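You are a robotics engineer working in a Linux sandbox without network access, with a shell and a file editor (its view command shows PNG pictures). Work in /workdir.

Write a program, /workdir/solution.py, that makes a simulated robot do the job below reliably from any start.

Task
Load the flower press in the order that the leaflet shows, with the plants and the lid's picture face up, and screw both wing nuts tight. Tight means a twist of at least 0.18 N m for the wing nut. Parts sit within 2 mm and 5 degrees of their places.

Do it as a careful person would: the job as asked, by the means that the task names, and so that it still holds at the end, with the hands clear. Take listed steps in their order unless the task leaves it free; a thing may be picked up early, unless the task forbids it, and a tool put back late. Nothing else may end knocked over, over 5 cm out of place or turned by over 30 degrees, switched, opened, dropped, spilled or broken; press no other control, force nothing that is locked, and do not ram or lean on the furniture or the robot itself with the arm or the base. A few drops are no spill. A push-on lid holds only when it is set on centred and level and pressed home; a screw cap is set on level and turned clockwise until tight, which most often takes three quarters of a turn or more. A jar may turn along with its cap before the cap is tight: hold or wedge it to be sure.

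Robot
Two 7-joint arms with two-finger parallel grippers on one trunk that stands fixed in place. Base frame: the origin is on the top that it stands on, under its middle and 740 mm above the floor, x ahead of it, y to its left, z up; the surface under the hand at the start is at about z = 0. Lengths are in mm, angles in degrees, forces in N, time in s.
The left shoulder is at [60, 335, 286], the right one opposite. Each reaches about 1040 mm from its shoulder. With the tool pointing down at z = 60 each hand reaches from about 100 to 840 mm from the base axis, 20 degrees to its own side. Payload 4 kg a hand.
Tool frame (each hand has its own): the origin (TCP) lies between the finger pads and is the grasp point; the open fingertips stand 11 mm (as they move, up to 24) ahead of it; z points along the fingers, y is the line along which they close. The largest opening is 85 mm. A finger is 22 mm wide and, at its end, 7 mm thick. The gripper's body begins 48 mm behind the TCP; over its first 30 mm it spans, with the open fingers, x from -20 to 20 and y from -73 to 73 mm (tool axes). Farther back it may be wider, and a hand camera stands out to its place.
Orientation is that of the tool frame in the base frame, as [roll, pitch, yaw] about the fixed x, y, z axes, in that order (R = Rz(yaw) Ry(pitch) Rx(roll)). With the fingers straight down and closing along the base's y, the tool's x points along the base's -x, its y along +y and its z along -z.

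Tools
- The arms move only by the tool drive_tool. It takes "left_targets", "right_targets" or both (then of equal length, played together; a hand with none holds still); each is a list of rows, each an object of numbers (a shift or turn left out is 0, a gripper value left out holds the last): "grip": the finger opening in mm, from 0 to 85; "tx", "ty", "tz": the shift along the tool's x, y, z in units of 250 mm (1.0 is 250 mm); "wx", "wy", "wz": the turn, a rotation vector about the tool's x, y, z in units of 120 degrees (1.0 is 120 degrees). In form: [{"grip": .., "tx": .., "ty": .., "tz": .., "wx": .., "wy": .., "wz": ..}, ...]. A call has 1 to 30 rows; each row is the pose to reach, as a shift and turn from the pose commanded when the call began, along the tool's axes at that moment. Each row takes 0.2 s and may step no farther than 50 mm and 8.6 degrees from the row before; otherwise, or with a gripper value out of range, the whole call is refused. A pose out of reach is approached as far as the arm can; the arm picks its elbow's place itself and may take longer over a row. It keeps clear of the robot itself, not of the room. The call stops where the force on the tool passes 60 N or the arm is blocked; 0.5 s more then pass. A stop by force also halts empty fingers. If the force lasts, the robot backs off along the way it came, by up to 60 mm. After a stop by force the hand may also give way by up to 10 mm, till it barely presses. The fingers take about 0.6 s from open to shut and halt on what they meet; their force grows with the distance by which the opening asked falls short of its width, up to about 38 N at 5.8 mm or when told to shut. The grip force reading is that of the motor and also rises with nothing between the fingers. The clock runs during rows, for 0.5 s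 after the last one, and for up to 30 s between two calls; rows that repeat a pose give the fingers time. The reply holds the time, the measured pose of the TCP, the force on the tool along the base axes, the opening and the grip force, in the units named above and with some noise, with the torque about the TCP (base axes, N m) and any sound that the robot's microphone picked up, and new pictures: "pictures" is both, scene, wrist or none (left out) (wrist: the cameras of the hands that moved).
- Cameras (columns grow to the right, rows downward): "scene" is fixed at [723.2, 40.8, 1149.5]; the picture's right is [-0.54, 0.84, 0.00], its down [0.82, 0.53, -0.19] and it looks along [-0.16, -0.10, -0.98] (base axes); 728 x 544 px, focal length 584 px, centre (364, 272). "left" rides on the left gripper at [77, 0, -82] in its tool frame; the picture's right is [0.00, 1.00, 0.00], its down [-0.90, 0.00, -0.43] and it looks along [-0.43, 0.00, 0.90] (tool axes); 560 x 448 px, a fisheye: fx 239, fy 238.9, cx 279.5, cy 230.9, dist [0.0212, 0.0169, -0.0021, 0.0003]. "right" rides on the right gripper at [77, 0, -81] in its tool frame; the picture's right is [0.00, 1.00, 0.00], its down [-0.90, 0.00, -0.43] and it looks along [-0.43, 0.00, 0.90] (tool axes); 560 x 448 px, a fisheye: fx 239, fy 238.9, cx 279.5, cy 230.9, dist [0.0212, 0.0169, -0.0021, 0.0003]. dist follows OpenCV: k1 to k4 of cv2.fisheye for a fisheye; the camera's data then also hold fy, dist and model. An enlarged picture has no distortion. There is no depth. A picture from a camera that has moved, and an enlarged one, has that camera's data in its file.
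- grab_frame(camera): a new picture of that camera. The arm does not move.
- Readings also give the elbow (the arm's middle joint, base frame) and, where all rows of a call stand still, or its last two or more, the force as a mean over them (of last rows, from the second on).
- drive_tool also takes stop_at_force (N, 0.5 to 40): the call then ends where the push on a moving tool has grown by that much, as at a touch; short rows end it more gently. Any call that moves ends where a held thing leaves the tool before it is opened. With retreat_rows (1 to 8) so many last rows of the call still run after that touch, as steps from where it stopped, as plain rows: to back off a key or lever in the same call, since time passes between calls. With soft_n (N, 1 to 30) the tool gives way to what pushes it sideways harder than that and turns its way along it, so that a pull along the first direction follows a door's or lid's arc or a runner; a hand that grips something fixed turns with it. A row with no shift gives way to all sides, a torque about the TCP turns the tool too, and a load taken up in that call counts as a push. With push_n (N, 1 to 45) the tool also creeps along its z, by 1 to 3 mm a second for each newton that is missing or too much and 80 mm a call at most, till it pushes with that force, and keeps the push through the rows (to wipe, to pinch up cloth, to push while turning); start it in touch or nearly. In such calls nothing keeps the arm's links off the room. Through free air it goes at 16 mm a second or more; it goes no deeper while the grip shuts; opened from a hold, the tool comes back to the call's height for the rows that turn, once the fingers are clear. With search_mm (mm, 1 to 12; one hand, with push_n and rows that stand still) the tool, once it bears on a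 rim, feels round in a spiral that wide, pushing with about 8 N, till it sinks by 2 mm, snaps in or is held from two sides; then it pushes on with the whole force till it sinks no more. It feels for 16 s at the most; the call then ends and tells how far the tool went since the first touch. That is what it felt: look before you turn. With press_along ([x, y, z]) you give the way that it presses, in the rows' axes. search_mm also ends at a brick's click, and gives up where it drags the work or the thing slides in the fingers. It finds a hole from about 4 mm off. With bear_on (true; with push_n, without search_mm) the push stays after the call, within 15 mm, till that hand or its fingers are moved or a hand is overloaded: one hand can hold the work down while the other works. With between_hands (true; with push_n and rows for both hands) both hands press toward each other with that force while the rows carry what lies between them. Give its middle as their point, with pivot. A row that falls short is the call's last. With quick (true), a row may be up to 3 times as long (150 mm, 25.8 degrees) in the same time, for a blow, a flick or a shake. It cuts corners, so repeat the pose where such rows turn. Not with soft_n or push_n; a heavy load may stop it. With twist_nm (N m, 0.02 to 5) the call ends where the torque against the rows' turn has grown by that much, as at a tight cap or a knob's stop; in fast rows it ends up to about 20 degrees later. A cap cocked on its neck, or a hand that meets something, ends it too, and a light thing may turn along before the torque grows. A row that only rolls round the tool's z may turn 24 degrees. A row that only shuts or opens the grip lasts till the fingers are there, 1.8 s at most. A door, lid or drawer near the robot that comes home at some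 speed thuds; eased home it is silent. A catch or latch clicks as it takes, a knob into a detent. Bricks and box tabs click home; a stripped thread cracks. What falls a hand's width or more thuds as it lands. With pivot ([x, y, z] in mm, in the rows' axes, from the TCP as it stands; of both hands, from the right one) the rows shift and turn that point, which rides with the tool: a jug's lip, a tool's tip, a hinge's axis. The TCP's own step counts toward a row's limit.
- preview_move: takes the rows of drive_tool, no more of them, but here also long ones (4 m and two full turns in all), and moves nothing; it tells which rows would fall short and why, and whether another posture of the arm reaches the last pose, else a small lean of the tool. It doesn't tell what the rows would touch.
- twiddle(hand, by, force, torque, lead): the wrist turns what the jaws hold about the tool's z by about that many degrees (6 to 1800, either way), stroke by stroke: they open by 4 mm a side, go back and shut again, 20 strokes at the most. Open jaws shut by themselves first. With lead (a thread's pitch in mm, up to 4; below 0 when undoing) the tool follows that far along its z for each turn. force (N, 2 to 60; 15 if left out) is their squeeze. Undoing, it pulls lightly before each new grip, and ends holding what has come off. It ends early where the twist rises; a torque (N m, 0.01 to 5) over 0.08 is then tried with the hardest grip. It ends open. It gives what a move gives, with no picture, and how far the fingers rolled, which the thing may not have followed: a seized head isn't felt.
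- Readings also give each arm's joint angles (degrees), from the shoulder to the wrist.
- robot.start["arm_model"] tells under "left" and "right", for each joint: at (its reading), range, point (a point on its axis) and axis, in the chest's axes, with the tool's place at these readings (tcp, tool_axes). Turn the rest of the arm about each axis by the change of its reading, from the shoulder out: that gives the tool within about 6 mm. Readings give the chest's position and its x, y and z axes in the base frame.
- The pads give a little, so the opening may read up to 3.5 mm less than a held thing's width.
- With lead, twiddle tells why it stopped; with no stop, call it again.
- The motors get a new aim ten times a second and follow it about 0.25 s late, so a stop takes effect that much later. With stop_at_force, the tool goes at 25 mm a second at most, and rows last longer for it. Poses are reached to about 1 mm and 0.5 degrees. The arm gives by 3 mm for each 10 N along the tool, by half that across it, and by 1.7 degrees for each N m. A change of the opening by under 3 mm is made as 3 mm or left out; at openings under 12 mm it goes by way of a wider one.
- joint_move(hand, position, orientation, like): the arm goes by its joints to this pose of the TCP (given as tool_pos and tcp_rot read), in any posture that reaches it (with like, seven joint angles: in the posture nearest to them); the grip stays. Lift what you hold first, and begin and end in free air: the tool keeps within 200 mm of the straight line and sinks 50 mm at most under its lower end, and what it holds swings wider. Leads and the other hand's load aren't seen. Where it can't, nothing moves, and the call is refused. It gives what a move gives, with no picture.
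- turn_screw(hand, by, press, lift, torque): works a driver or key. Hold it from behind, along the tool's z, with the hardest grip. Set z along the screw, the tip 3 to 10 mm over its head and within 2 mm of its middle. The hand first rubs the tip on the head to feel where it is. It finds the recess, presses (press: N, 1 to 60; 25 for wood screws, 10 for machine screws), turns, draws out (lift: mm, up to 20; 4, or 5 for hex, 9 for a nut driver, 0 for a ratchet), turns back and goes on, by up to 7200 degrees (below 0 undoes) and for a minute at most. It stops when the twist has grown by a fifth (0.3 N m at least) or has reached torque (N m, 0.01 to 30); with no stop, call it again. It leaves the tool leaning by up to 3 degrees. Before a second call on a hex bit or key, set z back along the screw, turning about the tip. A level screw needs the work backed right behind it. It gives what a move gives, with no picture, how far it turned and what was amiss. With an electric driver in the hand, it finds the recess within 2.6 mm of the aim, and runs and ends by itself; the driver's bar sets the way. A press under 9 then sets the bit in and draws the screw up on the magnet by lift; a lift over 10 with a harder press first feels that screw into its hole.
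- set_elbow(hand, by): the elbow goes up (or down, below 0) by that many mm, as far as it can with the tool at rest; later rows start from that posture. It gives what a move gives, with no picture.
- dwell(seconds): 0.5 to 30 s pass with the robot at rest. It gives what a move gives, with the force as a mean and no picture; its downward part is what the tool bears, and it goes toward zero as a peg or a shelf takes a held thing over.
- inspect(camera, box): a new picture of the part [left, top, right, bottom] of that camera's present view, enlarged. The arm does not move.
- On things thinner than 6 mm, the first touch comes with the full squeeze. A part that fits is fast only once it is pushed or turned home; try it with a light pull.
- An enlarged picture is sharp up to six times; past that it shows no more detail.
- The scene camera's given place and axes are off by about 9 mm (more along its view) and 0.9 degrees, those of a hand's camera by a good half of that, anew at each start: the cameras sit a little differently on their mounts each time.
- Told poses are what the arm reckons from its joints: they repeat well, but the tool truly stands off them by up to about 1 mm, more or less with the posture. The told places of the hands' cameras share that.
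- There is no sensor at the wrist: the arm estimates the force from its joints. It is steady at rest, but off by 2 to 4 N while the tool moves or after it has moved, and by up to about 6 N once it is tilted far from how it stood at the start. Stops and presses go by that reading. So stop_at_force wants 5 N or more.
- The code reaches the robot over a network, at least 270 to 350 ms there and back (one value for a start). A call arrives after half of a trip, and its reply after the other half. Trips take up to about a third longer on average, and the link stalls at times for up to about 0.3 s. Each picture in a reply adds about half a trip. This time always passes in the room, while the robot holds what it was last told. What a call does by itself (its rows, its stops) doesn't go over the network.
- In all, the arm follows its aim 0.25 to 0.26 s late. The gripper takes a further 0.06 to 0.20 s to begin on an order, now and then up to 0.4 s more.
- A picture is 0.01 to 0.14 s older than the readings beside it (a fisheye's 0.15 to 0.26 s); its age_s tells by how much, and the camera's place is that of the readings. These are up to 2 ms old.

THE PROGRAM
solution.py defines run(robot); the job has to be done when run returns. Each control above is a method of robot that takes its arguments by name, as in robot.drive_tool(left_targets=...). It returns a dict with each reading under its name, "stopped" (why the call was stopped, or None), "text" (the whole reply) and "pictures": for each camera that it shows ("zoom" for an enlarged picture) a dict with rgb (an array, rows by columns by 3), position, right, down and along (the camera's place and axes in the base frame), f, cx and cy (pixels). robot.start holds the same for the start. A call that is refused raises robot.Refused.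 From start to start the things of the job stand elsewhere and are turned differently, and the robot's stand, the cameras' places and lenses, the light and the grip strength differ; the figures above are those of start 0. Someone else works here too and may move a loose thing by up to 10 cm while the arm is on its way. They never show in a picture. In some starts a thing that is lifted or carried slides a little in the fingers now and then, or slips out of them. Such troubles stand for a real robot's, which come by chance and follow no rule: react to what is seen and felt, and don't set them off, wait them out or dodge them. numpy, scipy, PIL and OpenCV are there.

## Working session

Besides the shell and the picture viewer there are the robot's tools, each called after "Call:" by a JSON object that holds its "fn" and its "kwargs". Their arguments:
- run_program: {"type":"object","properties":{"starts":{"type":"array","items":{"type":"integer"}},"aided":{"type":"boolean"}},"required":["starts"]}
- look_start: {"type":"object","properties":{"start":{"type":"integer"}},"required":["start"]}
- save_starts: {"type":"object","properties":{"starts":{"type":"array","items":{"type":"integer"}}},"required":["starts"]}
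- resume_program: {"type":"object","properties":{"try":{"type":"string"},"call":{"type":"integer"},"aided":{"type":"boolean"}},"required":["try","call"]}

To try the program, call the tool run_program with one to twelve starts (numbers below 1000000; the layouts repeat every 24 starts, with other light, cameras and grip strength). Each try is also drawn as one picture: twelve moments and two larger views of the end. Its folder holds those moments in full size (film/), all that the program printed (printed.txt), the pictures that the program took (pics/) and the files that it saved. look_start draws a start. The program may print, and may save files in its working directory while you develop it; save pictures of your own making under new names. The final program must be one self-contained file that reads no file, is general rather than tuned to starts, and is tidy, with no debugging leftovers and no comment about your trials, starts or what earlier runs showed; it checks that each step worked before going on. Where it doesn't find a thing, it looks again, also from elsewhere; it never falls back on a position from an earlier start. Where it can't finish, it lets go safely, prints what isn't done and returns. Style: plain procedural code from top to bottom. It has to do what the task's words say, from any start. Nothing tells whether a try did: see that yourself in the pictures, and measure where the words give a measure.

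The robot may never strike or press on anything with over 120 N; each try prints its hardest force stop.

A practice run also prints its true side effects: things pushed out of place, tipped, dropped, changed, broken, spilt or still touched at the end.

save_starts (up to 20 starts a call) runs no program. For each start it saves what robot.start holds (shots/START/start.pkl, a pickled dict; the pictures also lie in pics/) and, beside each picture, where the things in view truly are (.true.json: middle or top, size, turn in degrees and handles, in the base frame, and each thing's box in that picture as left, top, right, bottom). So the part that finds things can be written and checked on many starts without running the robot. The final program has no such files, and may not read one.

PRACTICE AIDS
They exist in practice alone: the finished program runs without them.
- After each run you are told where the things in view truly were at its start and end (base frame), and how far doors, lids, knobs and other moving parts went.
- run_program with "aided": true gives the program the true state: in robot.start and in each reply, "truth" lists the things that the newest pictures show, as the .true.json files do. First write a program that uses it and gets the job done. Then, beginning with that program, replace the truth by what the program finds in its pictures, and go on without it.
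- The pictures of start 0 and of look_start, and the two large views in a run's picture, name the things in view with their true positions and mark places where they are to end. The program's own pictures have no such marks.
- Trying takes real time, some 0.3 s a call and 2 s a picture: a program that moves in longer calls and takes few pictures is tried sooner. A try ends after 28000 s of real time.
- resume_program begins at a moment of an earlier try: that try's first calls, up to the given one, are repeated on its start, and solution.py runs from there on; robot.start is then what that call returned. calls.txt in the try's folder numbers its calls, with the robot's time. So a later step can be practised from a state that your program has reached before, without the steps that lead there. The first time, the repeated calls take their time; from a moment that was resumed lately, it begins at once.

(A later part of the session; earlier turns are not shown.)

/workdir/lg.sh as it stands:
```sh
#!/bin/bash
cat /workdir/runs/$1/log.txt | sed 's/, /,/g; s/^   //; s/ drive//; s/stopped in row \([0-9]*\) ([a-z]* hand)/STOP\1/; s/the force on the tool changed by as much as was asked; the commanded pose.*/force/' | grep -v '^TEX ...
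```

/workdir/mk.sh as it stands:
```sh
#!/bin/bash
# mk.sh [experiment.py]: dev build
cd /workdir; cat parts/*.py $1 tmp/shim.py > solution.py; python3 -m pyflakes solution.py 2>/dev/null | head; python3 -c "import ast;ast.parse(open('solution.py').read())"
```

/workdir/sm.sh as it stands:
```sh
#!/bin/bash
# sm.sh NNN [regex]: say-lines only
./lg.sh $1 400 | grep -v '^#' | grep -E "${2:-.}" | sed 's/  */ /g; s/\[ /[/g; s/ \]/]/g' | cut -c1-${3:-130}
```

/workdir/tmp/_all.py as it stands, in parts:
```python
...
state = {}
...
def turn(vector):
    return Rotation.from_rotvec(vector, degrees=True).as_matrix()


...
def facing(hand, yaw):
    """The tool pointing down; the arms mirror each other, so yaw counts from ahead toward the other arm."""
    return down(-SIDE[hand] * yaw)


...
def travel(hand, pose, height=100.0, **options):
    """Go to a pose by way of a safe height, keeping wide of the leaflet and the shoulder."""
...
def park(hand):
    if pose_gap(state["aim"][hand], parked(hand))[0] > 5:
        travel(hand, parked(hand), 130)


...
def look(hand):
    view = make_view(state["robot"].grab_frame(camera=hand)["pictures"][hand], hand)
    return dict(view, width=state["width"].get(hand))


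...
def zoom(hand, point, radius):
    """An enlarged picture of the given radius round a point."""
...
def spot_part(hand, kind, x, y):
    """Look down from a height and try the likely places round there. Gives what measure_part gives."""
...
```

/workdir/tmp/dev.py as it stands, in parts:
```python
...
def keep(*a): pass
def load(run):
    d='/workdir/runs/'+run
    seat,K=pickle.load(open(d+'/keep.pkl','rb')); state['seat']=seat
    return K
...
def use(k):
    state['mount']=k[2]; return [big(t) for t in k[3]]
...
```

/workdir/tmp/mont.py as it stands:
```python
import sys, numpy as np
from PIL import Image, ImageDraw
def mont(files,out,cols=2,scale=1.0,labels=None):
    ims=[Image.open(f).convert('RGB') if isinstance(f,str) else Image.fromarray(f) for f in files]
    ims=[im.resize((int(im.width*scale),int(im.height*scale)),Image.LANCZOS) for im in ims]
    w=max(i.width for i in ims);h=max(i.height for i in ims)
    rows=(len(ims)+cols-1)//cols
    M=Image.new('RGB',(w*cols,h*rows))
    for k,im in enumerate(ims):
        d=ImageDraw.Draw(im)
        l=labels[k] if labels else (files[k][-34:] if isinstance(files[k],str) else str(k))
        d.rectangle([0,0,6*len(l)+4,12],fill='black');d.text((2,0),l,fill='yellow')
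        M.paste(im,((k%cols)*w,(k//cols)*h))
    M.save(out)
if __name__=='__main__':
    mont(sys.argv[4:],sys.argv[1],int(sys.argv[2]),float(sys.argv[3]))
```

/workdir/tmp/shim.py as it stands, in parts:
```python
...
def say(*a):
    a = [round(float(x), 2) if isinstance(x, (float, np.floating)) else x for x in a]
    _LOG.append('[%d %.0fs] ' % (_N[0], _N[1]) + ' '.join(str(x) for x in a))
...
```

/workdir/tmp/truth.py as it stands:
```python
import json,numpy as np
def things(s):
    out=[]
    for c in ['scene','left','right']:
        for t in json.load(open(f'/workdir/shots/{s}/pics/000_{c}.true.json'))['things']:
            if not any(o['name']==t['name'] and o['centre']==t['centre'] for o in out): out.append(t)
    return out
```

View /workdir/tmp/m.png

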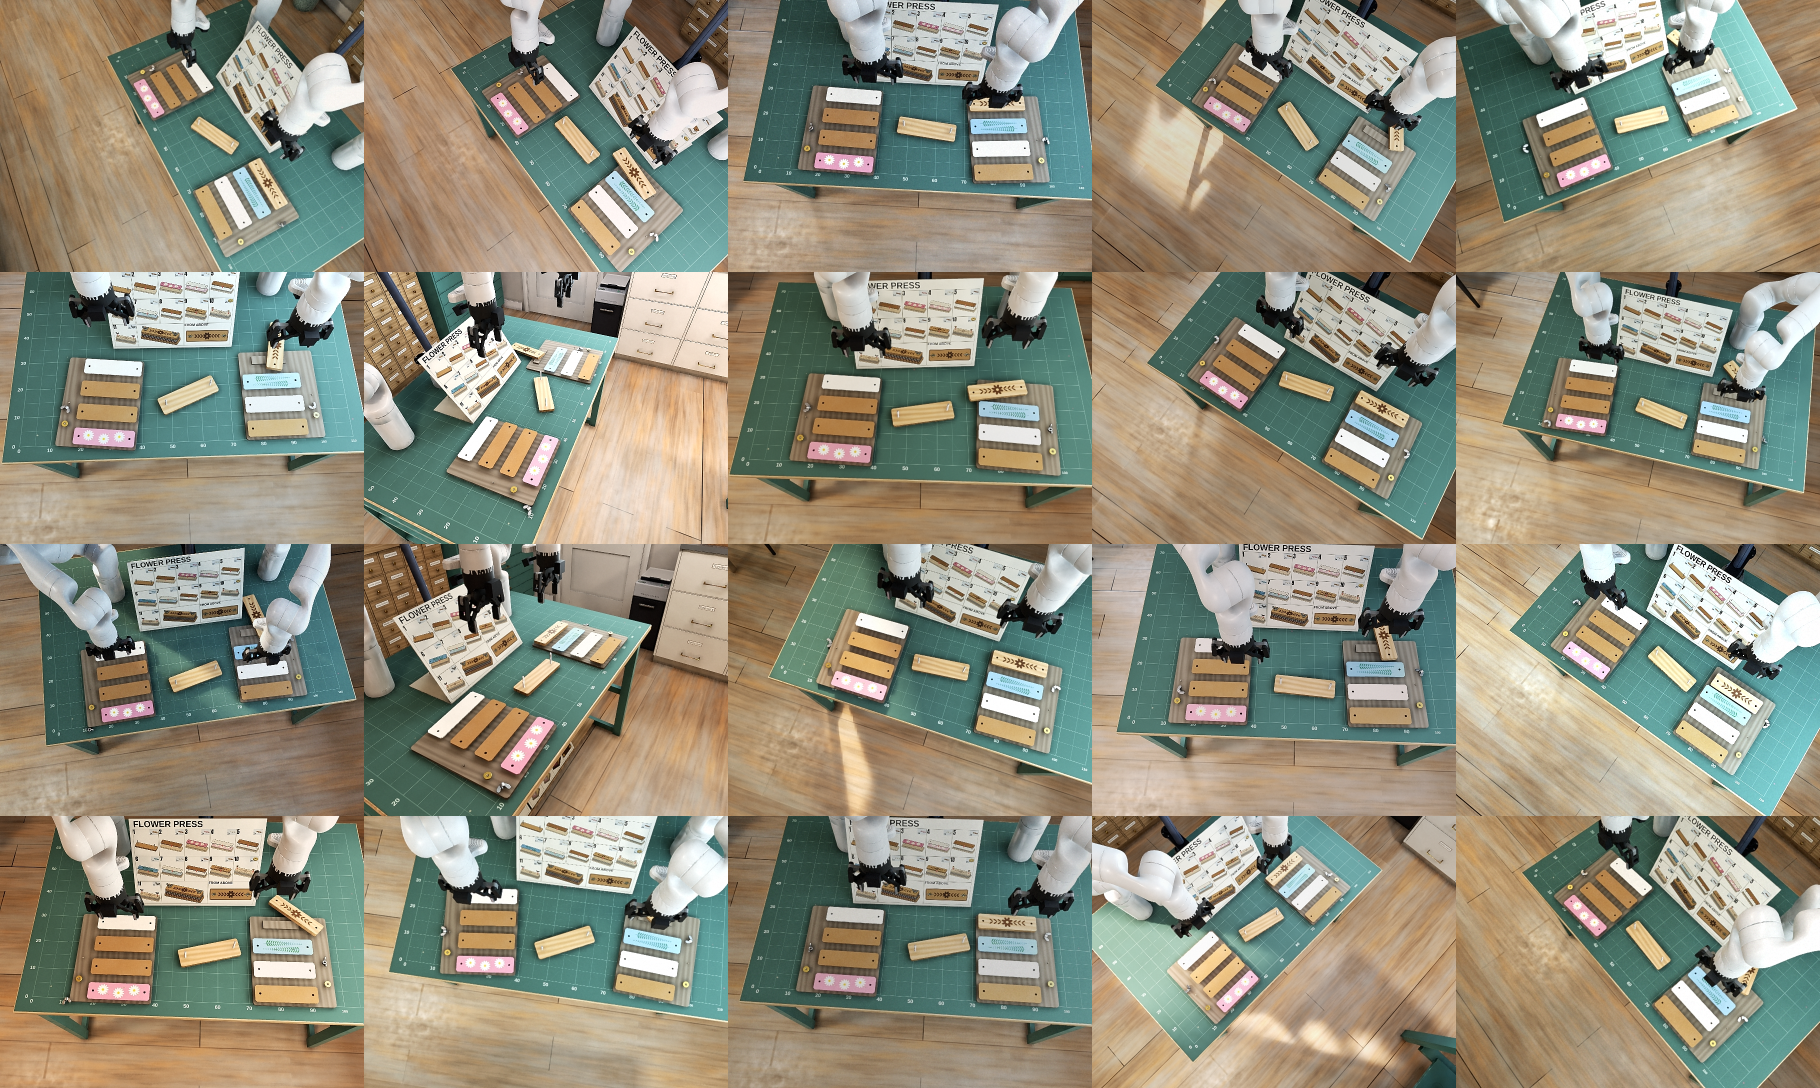

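```bash
cd /workdir; ./sm.sh 034_start118 'plate|close|cal' 110 | head -50; cat tmp/t7.py; python3 tmp/t7.py 034_start118 0 135 4 0.8 survey kind hover
```

```text
[15 28s] cal left 5 [-3.48 -1.48 -3.81 -0.48 0.31 -0.4] [460.65 21.64 14.] 81.37 0.42
[36 65s] cal right 6 [-1.32 2.86 -5.85 0.23 0.11 -0.14] [459.89 22.25 14.] 81.31 0.4
[54 91s] plate fern [464.67 261.98 21.45] 90.14 1.14
[55 91s] plate lid [406.24 272.21 28.29] 90.6 17.0
[56 91s] plate blotter [546.81 262.46 22.48] 90.15 1.07
[57 91s] plate card [629.36 262.36 23.77] 90.15 2.67
[60 101s] close card [628.34 261.64 22.5] 90.0 0.82 1.0
[126 222s] close daisy [546.42 262.1 21.33] 90.04 0.29 1.0
[154 274s] plate blotter [546.85 262.03 22.24] 90.02 0.34
[155 274s] plate fern [464.39 261.81 21.05] 90.17 0.11
[156 274s] plate lid [405.77 271.95 27.55] 90.52 15.1
[206 383s] close daisy [546.93 262.11 21.96] 89.95 0.06 1.0
[219 401s] plate blotter [511.03 144.75 20.24] 96.14 17.74
[220 401s] plate fern [463.44 261.93 24.13] 89.85 0.84
[221 401s] plate lid [405.36 271.63 31.45] 90.6 15.76
[267 505s] plate blotter [381.77 -262.88 21.85] 90.0 0.47
[271 515s] close daisy [510.82 144.46 19.76] 95.98 15.1 1.0
[320 620s] close daisy [380.8 -263.04 20.99] 90.02 0.21 1.0
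[366 708s] plate fern [462.2 261.73 22.36] 88.93 1.41
[367 708s] plate lid [406.37 271.89 29.28] 90.31 17.54
[368 708s] plate blotter [513.72 144.42 19.97] 99.86 15.67
[401 782s] close daisy [512.71 143.53 19.11] 99.8 13.96 1.0
[431 836s] plate blotter [513.69 144.24 19.03] 100.17 15.47
[432 836s] plate fern [458.23 259.76 24.6] 92.96 4.34
[433 836s] plate lid [405.37 271.8 29.82] 90.51 16.59
[483 949s] close daisy [513.02 143.87 18.77] 100.21 13.45 1.0
[496 967s] plate blotter [515.44 144.87 18.75] 100.06 15.36
[497 967s] plate fern [449.14 255.46 28.65] 103.51 6.12
[546 1075s] close daisy [514.72 144.89 18.22] 99.93 13.26 1.0
[574 1128s] plate blotter [514.63 145.58 20.13] 99.65 14.96
[575 1128s] plate fern [456.08 256.85 27.01] 99.44 5.51
[625 1238s] close daisy [514.1 145.3 18.36] 99.68 13.62 1.0
[654 1291s] plate blotter [514.17 145.78 19.88] 100.23 16.34
[655 1291s] plate fern [452.95 255.32 26.48] 105.85 9.37
[676 1334s] plate lid [409.84 273.26 28.16] 90.41 18.22
[705 1399s] close daisy [513.46 145.87 18.82] 100.13 14.15 0.99
[733 1450s] plate blotter [513.78 146.01 19.14] 100.34 16.77
[734 1450s] plate fern [452.86 254.54 26.19] 108.15 10.62
[756 1496s] plate lid [409.79 273.63 29.21] 90.38 17.36
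[785 1560s] close daisy [513.3 145.14 18.87] 100.49 15.26 1.0
[798 1578s] plate blotter [516.23 148.55 19.09] 104.22 16.06
[799 1578s] plate fern [455.63 255.59 27.38] 105.45 8.62
[820 1623s] plate lid [410.21 273.41 27.88] 90.31 18.09
[849 1688s] close daisy [515.7 147.86 18.07] 104.28 13.78 1.0
[880 1747s] plate blotter [515.16 148.85 18.67] 103.58 16.79
[881 1747s] plate fern [456.91 256.77 25.7] 105.12 9.01
[902 1792s] plate lid [410.08 273.33 28.59] 90.37 17.38
[932 1860s] close daisy [514.46 148.07 18.61] 103.71 14.65 1.0
[962 1916s] plate blotter [512.79 149.14 20.18] 103.18 16.81
[963 1916s] plate fern [457.9 257.45 26.91] 103.22 7.09
from dev import *
K=load(sys.argv[1]); ims=[];lab=[]
lo,hi=int(sys.argv[2]),int(sys.argv[3])
for i,k in enumerate(K):
    if not lo<=k[1]<=hi: continue
    if len(sys.argv)>6 and k[0] not in sys.argv[6].split(','): continue
    a=use(k)
    if k[0]=='bolt':
        ims.append(dots(a[0],bolt_edges(a[2],camera_pose(a[0])[0])[0])); lab.append(f'{k[0]} #{k[1]}'); continue
    for t in a:
        for v in (t if isinstance(t,list) else [t]):
            if isinstance(v,dict) and 'rgb' in v: ims.append(u8(v)); lab.append(f'{k[0]} #{k[1]}')
mont(ims,'tmp/m.png',int(sys.argv[4]),float(sys.argv[5]),lab)
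```

View /workdir/tmp/m.png

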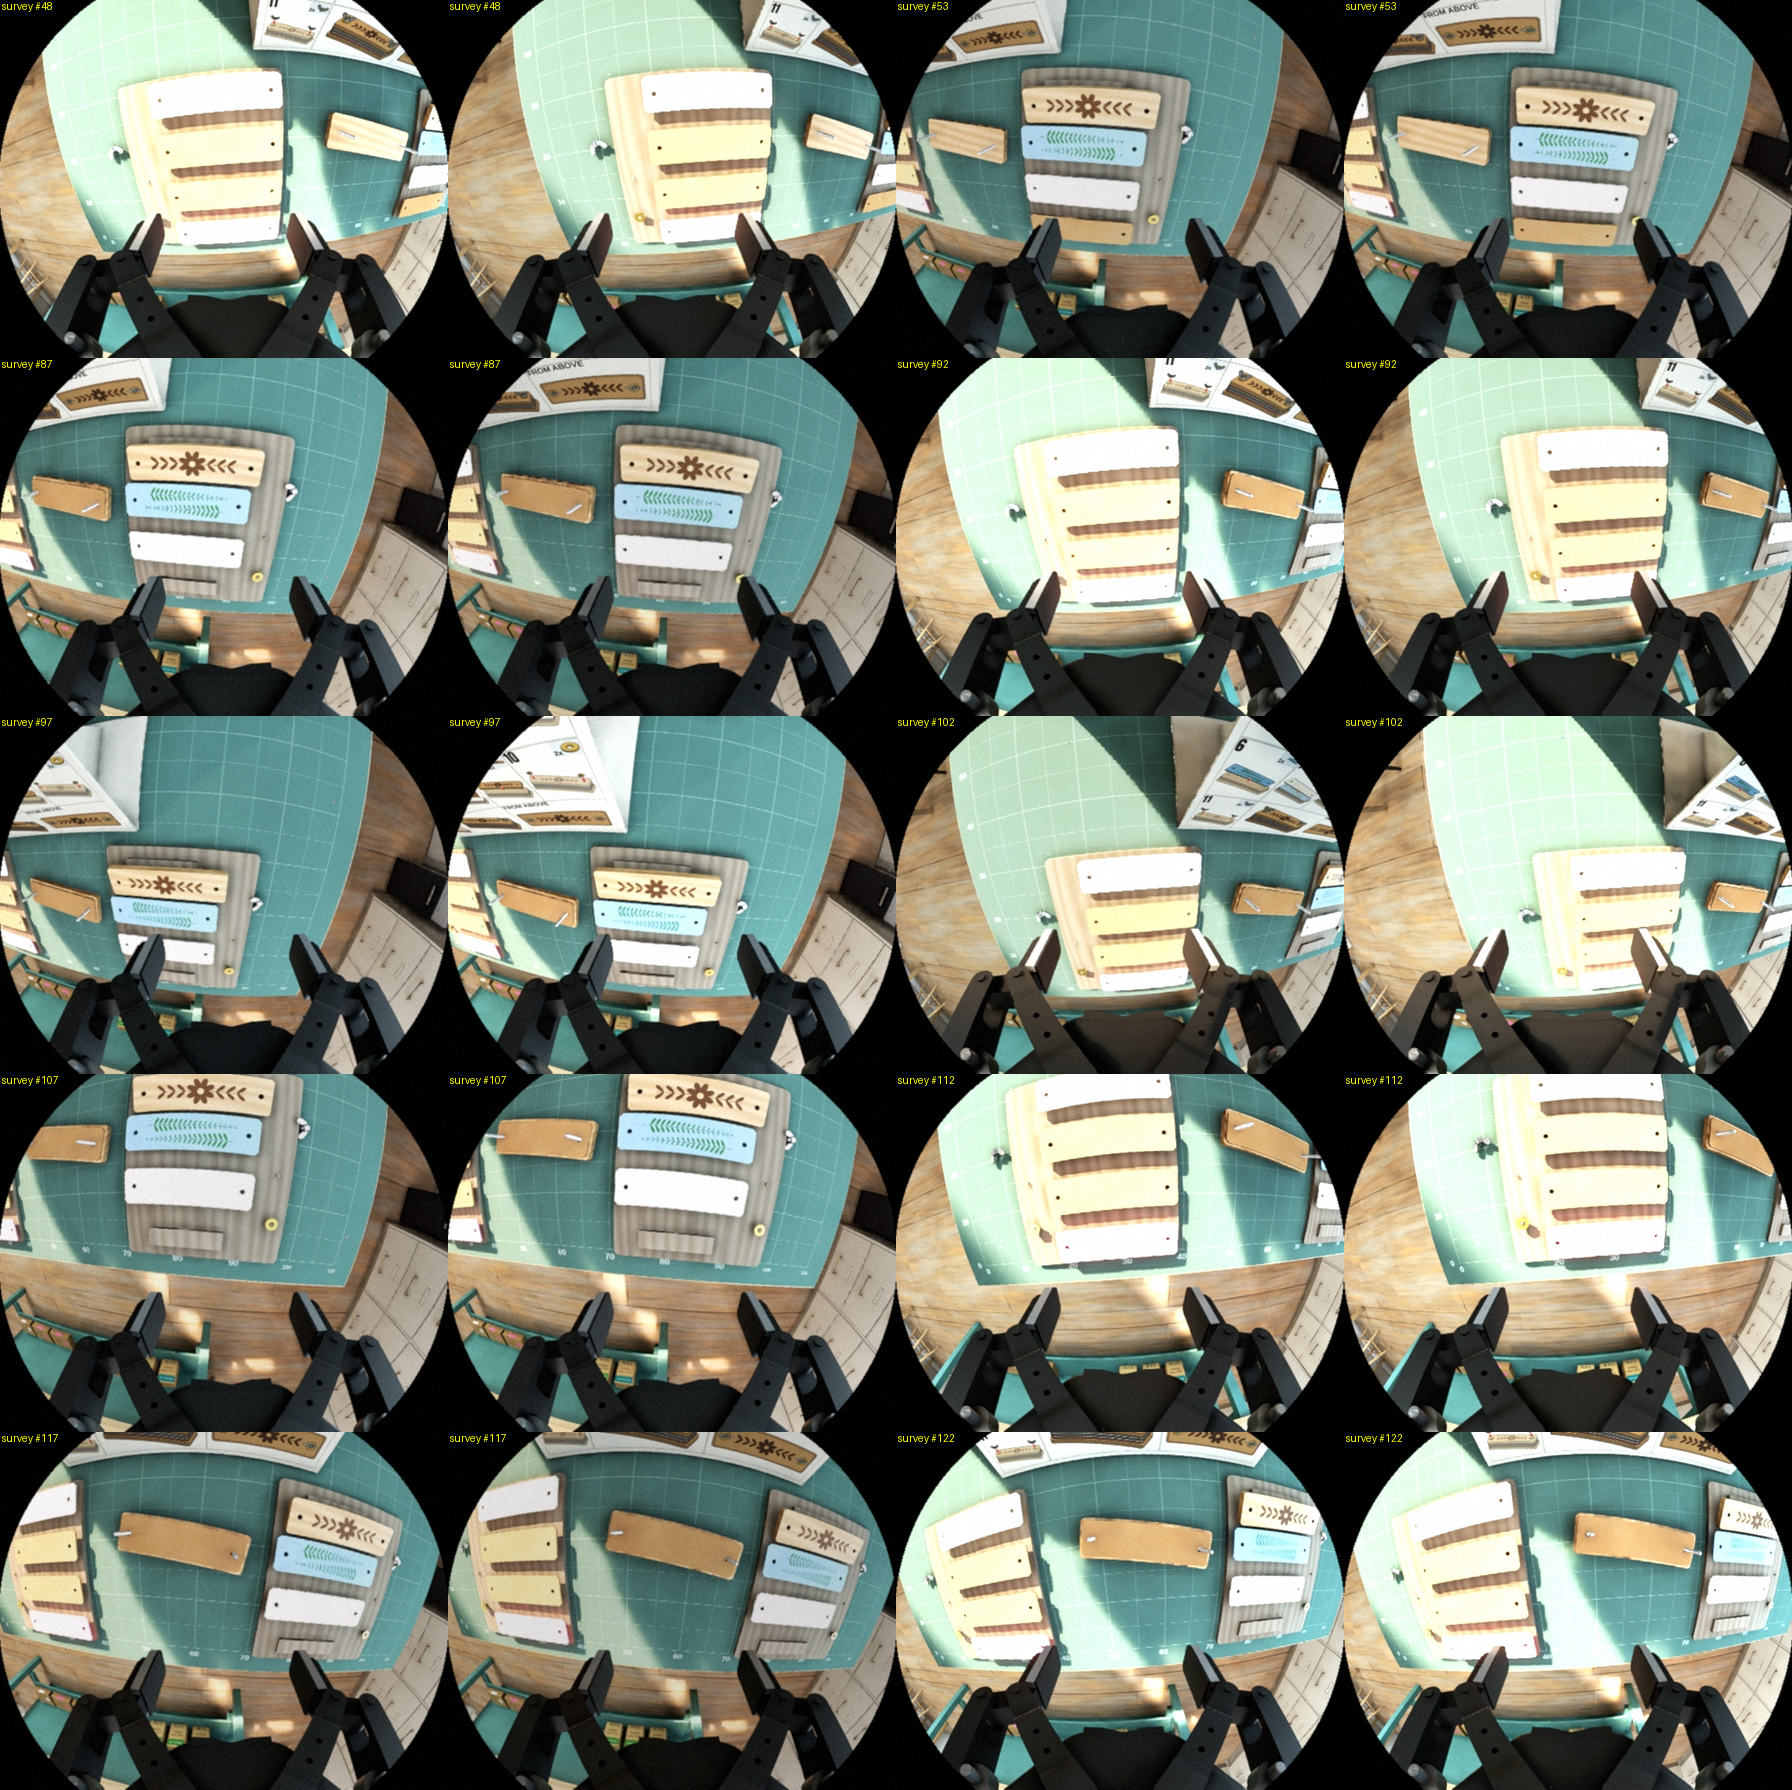

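```bash
cd /workdir; cat tmp/e11.py; cat tmp/resume.py; sed -n 40,52p runs/034_start118/calls.txt | cut -c1-150; ls runs | tail -5
```

```text
_begin = begin
def begin(robot):
    class R:
        def __getattr__(s, n): return getattr(robot, n)
    r = R(); r.start = dict(robot.start, pictures={h: robot.grab_frame(camera=h)["pictures"][h] for h in HANDS})
    _begin(r)
def do_job(todo):
    state["mount"] = {'left': np.array([4.271, -2.476, 9.614, 0.203, -0.444, -0.284]), 'right': np.array([-4.998, -4.839, -5.948, -0.484, 0.36, -0.236])}
    state["press"] = (np.array([459.0, -12.0, 14.0]), turn(59.2 * Z)); state["stack"] = list(ORDER); state["fitted"]["washer"] = [1, -1]
    park("left")
    for hand in ("right", "left", "right"):
        say("RESULT", hold_press(hand))
        release_press()
def rebegin(robot, mounts):
    class R: pass
    r=R(); r.start=dict(robot.dwell(seconds=.5)); r.start['pictures']={h:robot.grab_frame(camera=h)['pictures'][h] for h in HANDS}
    begin(r); state['robot']=robot
    for h,m in mounts.items(): state['mount'][h]=np.array(m,float)
40 70.9 s inspect
41 73.0 s drive_tool
42 73.3 s inspect
43 75.2 s drive_tool
44 75.6 s inspect
45 79.5 s drive_tool
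46 79.8 s grab_frame
47 81.4 s drive_tool
48 81.8 s grab_frame
49 86.4 s drive_tool
50 89.2 s drive_tool
51 89.6 s grab_frame
52 91.2 s drive_tool
034_start116
034_start117
034_start118
034_start119
034_start120
```

```bash
cd /workdir; cat > tmp/e12.py <<'E'
def do_job(todo):
    state["mount"] = {'left': np.array([-3.48,-1.48,-3.81,-0.48,0.31,-0.4]), 'right': np.array([-1.32,2.86,-5.85,0.23,0.11,-0.14])}
    state["press"] = (np.array([459.89, 22.25, 14.0]), turn(81.31 * Z))
    hand = "right"
    park("left")
    travel(hand, (np.array([470, -255, 215.0]), facing(hand, 175)), 130, grip=85)
    keep("a", look(hand))
    keep("a", look(hand))
    state["robot"].dwell(seconds=3)
    keep("a", look(hand))
    for r in (400, 200, 130):
        keep("a", zoom(hand, np.array([480, -263, 20.]), r))
    for r in (120, 40):
        keep("a", zoom(hand, np.array([628, -263, 20.]), r))
    travel(hand, (np.array([628, -263, 75.0]), facing(hand, 90)), 110, grip=66)
    keep("a", look(hand))
    for r in (400, 110, 40):
        keep("a", zoom(hand, np.array([628, -263, 20.]), r))
    travel(hand, (np.array([628, -263, 8.0 + 25]), facing(hand, 90)), 50, grip=66)
    keep("a", look(hand))
    keep("a", zoom(hand, np.array([628, -263, 20.]), 400))
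    travel(hand, (np.array([560, -400, 165.0]), facing(hand, 165)), 130, grip=85)
    keep("a", look(hand))
    keep("a", zoom(hand, np.array([520, -400, 10.]), 170))
    for kind in ("washer", "nut"):
        f = spot_part(hand, kind, 520, -400)
        say("RESULT", kind, f and f[0][0])
E
./mk.sh tmp/e12.py
```

```text
(no output)
```

Call:
{"fn": "run_program", "kwargs": {"starts": [118]}}

```text
start 118: the program ran to its end; ended at 70 s after 46 calls; force stops 0; side effects: none; picture: runs/036_start118/film.png
truly, at the start (base frame, mm): flower press base middle [461.0, 22.0, 30.0], turned 81.0 degrees; corrugated card middle [464.0, -263.0, 20.0], turned 90.0 degrees; daisy sheet middle [628.0, -263.0, 20.0], turned 90.0 degrees; blotter middle [382.0, -263.0, 20.0], turned 90.0 degrees; corrugated card middle [628.0, 263.0, 20.0], turned 90.0 degrees; fern sheet middle [464.0, 263.0, 20.0], turned 90.0 degrees; blotter middle [546.0, 263.0, 20.0], turned 90.0 degrees; corrugated card middle [546.0, -263.0, 20.0], turned 90.0 degrees; press lid middle [404.0, 273.0, 22.0], turned 90.0 degrees; brass washer middle [590.0, -396.0, 20.0], turned 90.0 degrees; brass washer middle [590.0, 396.0, 20.0], turned 90.0 degrees; wing nut middle [453.0, -450.0, 7.0], turned 110.0 degrees; wing nut middle [433.0, 426.0, 7.0], turned 20.0 degrees; fern sheet board middle [505.0, 290.0, 11.0], turned 90.0 degrees; flower press leaflet middle [224.0, 12.0, 133.0], turned 89.0 degrees; daisy sheet board middle [505.0, -290.0, 11.0], turned 90.0 degrees
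truly, at the end (base frame, mm): flower press base middle [461.0, 22.0, 30.0], turned 81.0 degrees; corrugated card middle [464.0, -263.0, 20.0], turned 90.0 degrees; daisy sheet middle [628.0, -263.0, 20.0], turned 90.0 degrees; blotter middle [382.0, -263.0, 20.0], turned 90.0 degrees; corrugated card middle [628.0, 263.0, 20.0], turned 90.0 degrees; fern sheet middle [464.0, 263.0, 20.0], turned 90.0 degrees; blotter middle [546.0, 263.0, 20.0], turned 90.0 degrees; corrugated card middle [546.0, -263.0, 20.0], turned 90.0 degrees; press lid middle [404.0, 273.0, 22.0], turned 90.0 degrees; brass washer middle [590.0, -396.0, 20.0], turned 90.0 degrees; brass washer middle [590.0, 396.0, 20.0], turned 90.0 degrees; wing nut middle [453.0, -450.0, 7.0], turned 110.0 degrees; wing nut middle [433.0, 426.0, 7.0], turned 20.0 degrees; fern sheet board middle [505.0, 290.0, 11.0], turned 90.0 degrees; daisy sheet board middle [505.0, -290.0, 11.0], turned 90.0 degrees
Not done: card, daisy, blotter, card, fern, blotter, card, lid, left washer, right washer, left nut, right nut, last check of the nuts.
```

```bash
cd /workdir; ./sm.sh 036_start118 . 120; python3 tmp/t7.py 036_start118 0 135 6 0.65 a,spot,try,part; python3 - <<'E'
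import sys; sys.path.insert(0,'/workdir/tmp')
from dev import *
for k in load('036_start118'):
    if k[0]=='a':
        v=use(k)[0]; print(k[1],v['rgb'].shape,v['f'],v['c'],(v['rgb'].max(axis=2)>250).mean().round(2))
E
```

```text
[25 27s] try washer [460. -443. 12.] 0.32
[26 27s] try washer [594. -395. 12.] 0.71
[34 39s] part washer [589.47 -395.8 17.58] 0.36 0.29 0.74
[34 39s] RESULT washer [589.46 -395.8 16.08]
[37 46s] try nut [458. -444. 12.] 0.62
[45 59s] part nut [451.77 -449.87 5.16] 90.28 0.57 0.66
[45 59s] RESULT nut [443.33 -453.01 5.21]
[46 70s] END ['card','daisy','blotter','card','fern','blotter','card','lid','left washer','right washer','left nut','rig
3 (448, 560, 3) [239.  238.9] [279.5 230.9] 0.33
4 (448, 560, 3) [239.  238.9] [279.5 230.9] 0.25
6 (448, 560, 3) [239.  238.9] [279.5 230.9] 0.33
7 (560, 560, 3) [130.6 130.6] [279.8 279.8] 0.18
8 (560, 560, 3) [270.6 270.6] [291.1 357. ] 0.47
9 (560, 560, 3) [532.9 532.9] [293.6 377.6] 0.42
10 (560, 560, 3) [740. 740.] [262.5  59.7] 0.35
11 (560, 560, 3) [2089.1 2089.1] [ 238.5 -264.4] 0.48
13 (448, 560, 3) [239.  238.9] [279.5 230.9] 0.23
14 (560, 560, 3) [130.6 130.6] [279.8 279.8] 0.12
15 (560, 560, 3) [288. 288.] [276.2 250. ] 0.24
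16 (560, 560, 3) [1081.3 1081.3] [272.2 218.2] 0.62
18 (448, 560, 3) [239.  238.9] [279.5 230.9] 0.25
19 (560, 560, 3) [130.6 130.6] [279.8 279.8] 0.31
21 (448, 560, 3) [239.  238.9] [279.5 230.9] 0.35
22 (560, 560, 3) [171.7 171.7] [368.1 368.1] 0.17
```

View /workdir/tmp/m.png

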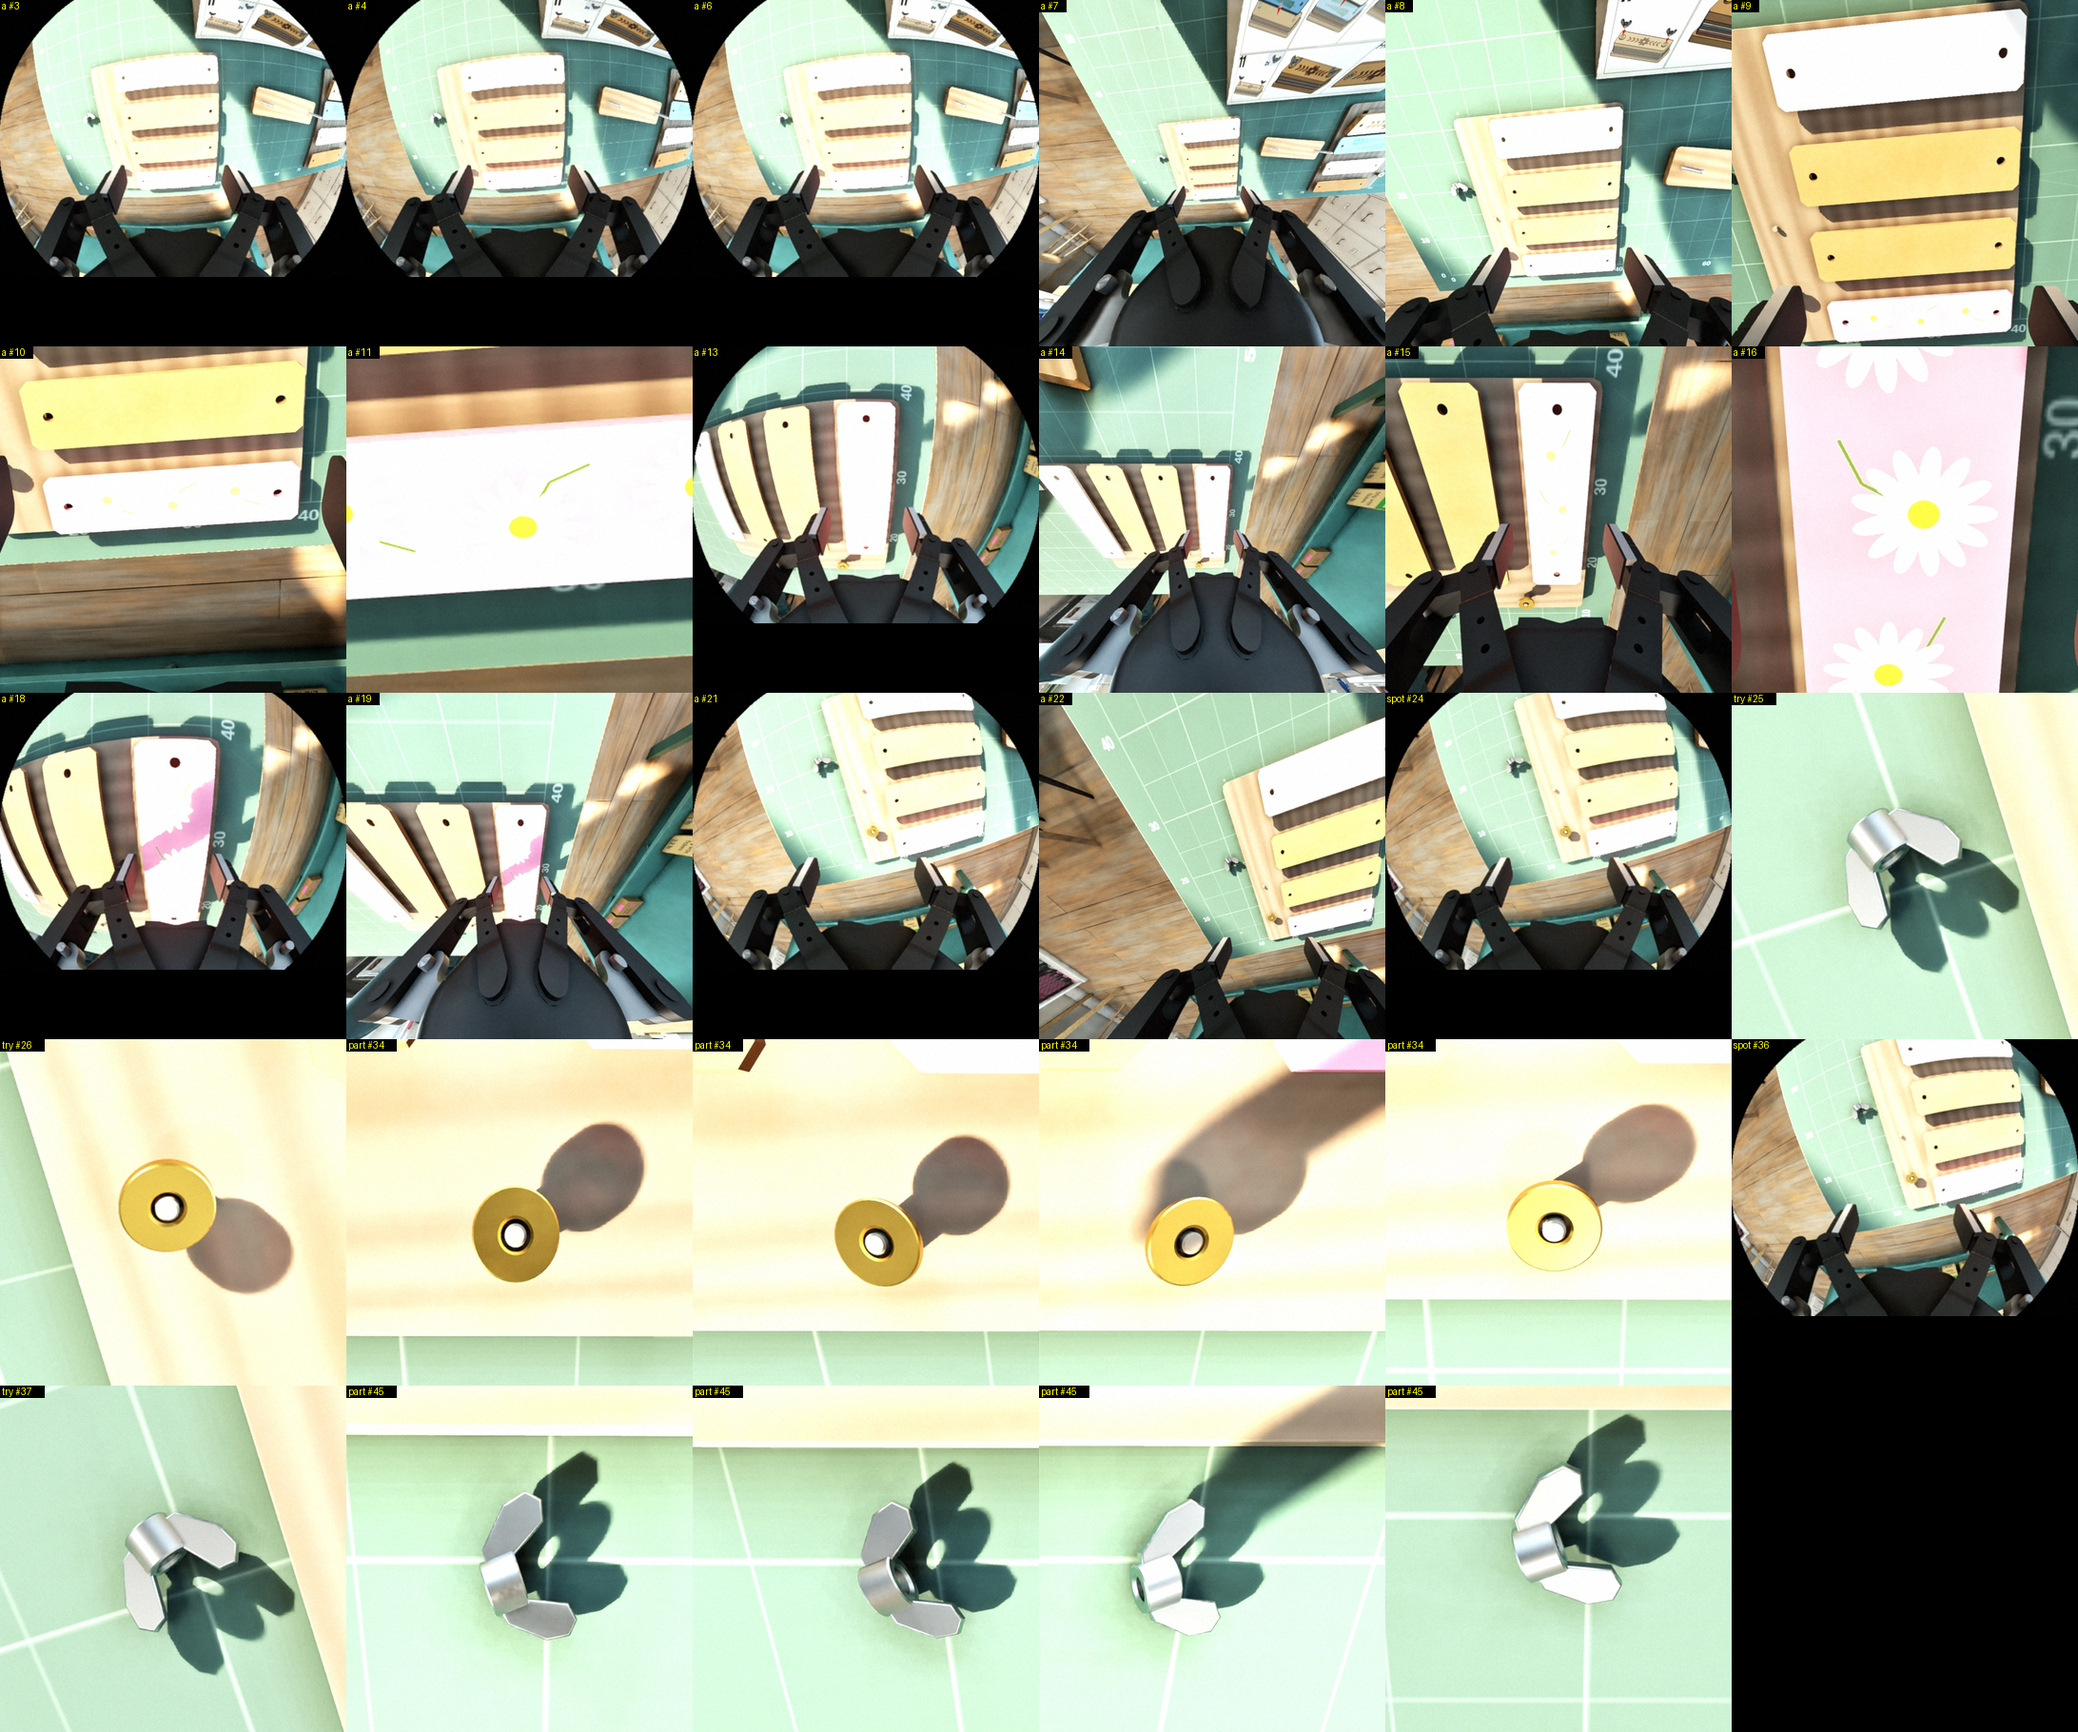

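Call:
{"fn": "save_starts", "kwargs": {"starts": [220,221,222,223,224,225,226,227,228,229,230,231,232,233,234,235,236,237,238,239]}}

```text
shots/220: start.pkl, pics/000_scene.true.json, pics/000_right.true.json, pics/000_left.true.json
shots/221: start.pkl, pics/000_scene.true.json, pics/000_right.true.json, pics/000_left.true.json
shots/222: start.pkl, pics/000_scene.true.json, pics/000_right.true.json, pics/000_left.true.json
shots/223: start.pkl, pics/000_scene.true.json, pics/000_right.true.json, pics/000_left.true.json
shots/224: start.pkl, pics/000_scene.true.json, pics/000_right.true.json, pics/000_left.true.json
shots/225: start.pkl, pics/000_scene.true.json, pics/000_right.true.json, pics/000_left.true.json
shots/226: start.pkl, pics/000_scene.true.json, pics/000_right.true.json, pics/000_left.true.json
shots/227: start.pkl, pics/000_scene.true.json, pics/000_right.true.json, pics/000_left.true.json
shots/228: start.pkl, pics/000_scene.true.json, pics/000_right.true.json, pics/000_left.true.json
shots/229: start.pkl, pics/000_scene.true.json, pics/000_right.true.json, pics/000_left.true.json
shots/230: start.pkl, pics/000_scene.true.json, pics/000_right.true.json, pics/000_left.true.json
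shots/231: start.pkl, pics/000_scene.true.json, pics/000_right.true.json, pics/000_left.true.json
shots/232: start.pkl, pics/000_scene.true.json, pics/000_right.true.json, pics/000_left.true.json
shots/233: start.pkl, pics/000_scene.true.json, pics/000_right.true.json, pics/000_left.true.json
shots/234: start.pkl, pics/000_scene.true.json, pics/000_right.true.json, pics/000_left.true.json
shots/235: start.pkl, pics/000_scene.true.json, pics/000_right.true.json, pics/000_left.true.json
shots/236: start.pkl, pics/000_scene.true.json, pics/000_right.true.json, pics/000_left.true.json
shots/237: start.pkl, pics/000_scene.true.json, pics/000_right.true.json, pics/000_left.true.json
shots/238: start.pkl, pics/000_scene.true.json, pics/000_right.true.json, pics/000_left.true.json
shots/239: start.pkl, pics/000_scene.true.json, pics/000_right.true.json, pics/000_left.true.json
```

Call:
{"fn": "save_starts", "kwargs": {"starts": [240,241,242,243,244,245,246,247,248,249,250,251,252,253,254,255,256,257,258,259]}}

```text
shots/240: start.pkl, pics/000_scene.true.json, pics/000_right.true.json, pics/000_left.true.json
shots/241: start.pkl, pics/000_scene.true.json, pics/000_right.true.json, pics/000_left.true.json
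shots/242: start.pkl, pics/000_scene.true.json, pics/000_right.true.json, pics/000_left.true.json
shots/243: start.pkl, pics/000_scene.true.json, pics/000_right.true.json, pics/000_left.true.json
shots/244: start.pkl, pics/000_scene.true.json, pics/000_right.true.json, pics/000_left.true.json
shots/245: start.pkl, pics/000_scene.true.json, pics/000_right.true.json, pics/000_left.true.json
shots/246: start.pkl, pics/000_scene.true.json, pics/000_right.true.json, pics/000_left.true.json
shots/247: start.pkl, pics/000_scene.true.json, pics/000_right.true.json, pics/000_left.true.json
shots/248: start.pkl, pics/000_scene.true.json, pics/000_right.true.json, pics/000_left.true.json
shots/249: start.pkl, pics/000_scene.true.json, pics/000_right.true.json, pics/000_left.true.json
shots/250: start.pkl, pics/000_scene.true.json, pics/000_right.true.json, pics/000_left.true.json
shots/251: start.pkl, pics/000_scene.true.json, pics/000_right.true.json, pics/000_left.true.json
shots/252: start.pkl, pics/000_scene.true.json, pics/000_right.true.json, pics/000_left.true.json
shots/253: start.pkl, pics/000_scene.true.json, pics/000_right.true.json, pics/000_left.true.json
shots/254: start.pkl, pics/000_scene.true.json, pics/000_right.true.json, pics/000_left.true.json
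shots/255: start.pkl, pics/000_scene.true.json, pics/000_right.true.json, pics/000_left.true.json
shots/256: start.pkl, pics/000_scene.true.json, pics/000_right.true.json, pics/000_left.true.json
shots/257: start.pkl, pics/000_scene.true.json, pics/000_right.true.json, pics/000_left.true.json
shots/258: start.pkl, pics/000_scene.true.json, pics/000_right.true.json, pics/000_left.true.json
shots/259: start.pkl, pics/000_scene.true.json, pics/000_right.true.json, pics/000_left.true.json
```

Call:
{"fn": "save_starts", "kwargs": {"starts": [260,261,262,263,264,265,266,267,268,269,270,271,272,273,274,275,276,277,278,279]}}

```text
shots/260: start.pkl, pics/000_scene.true.json, pics/000_right.true.json, pics/000_left.true.json
shots/261: start.pkl, pics/000_scene.true.json, pics/000_right.true.json, pics/000_left.true.json
shots/262: start.pkl, pics/000_scene.true.json, pics/000_right.true.json, pics/000_left.true.json
shots/263: start.pkl, pics/000_scene.true.json, pics/000_right.true.json, pics/000_left.true.json
shots/264: start.pkl, pics/000_scene.true.json, pics/000_right.true.json, pics/000_left.true.json
shots/265: start.pkl, pics/000_scene.true.json, pics/000_right.true.json, pics/000_left.true.json
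shots/266: start.pkl, pics/000_scene.true.json, pics/000_right.true.json, pics/000_left.true.json
shots/267: start.pkl, pics/000_scene.true.json, pics/000_right.true.json, pics/000_left.true.json
shots/268: start.pkl, pics/000_scene.true.json, pics/000_right.true.json, pics/000_left.true.json
shots/269: start.pkl, pics/000_scene.true.json, pics/000_right.true.json, pics/000_left.true.json
shots/270: start.pkl, pics/000_scene.true.json, pics/000_right.true.json, pics/000_left.true.json
shots/271: start.pkl, pics/000_scene.true.json, pics/000_right.true.json, pics/000_left.true.json
shots/272: start.pkl, pics/000_scene.true.json, pics/000_right.true.json, pics/000_left.true.json
shots/273: start.pkl, pics/000_scene.true.json, pics/000_right.true.json, pics/000_left.true.json
shots/274: start.pkl, pics/000_scene.true.json, pics/000_right.true.json, pics/000_left.true.json
shots/275: start.pkl, pics/000_scene.true.json, pics/000_right.true.json, pics/000_left.true.json
shots/276: start.pkl, pics/000_scene.true.json, pics/000_right.true.json, pics/000_left.true.json
shots/277: start.pkl, pics/000_scene.true.json, pics/000_right.true.json, pics/000_left.true.json
shots/278: start.pkl, pics/000_scene.true.json, pics/000_right.true.json, pics/000_left.true.json
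shots/279: start.pkl, pics/000_scene.true.json, pics/000_right.true.json, pics/000_left.true.json
```

```bash
cd /workdir/tmp; cat > t41.py <<'E'
from dev import *
ims=[];lab=[]
for s in range(220,280):
    ims.append(np.array(Image.open(f'/workdir/shots/{s}/pics/000_scene.png').convert('RGB'))); lab.append(str(s))
mont(ims,'/workdir/tmp/m.png',8,0.34,lab)
E
python3 t41.py
```

```text
(no output)
```

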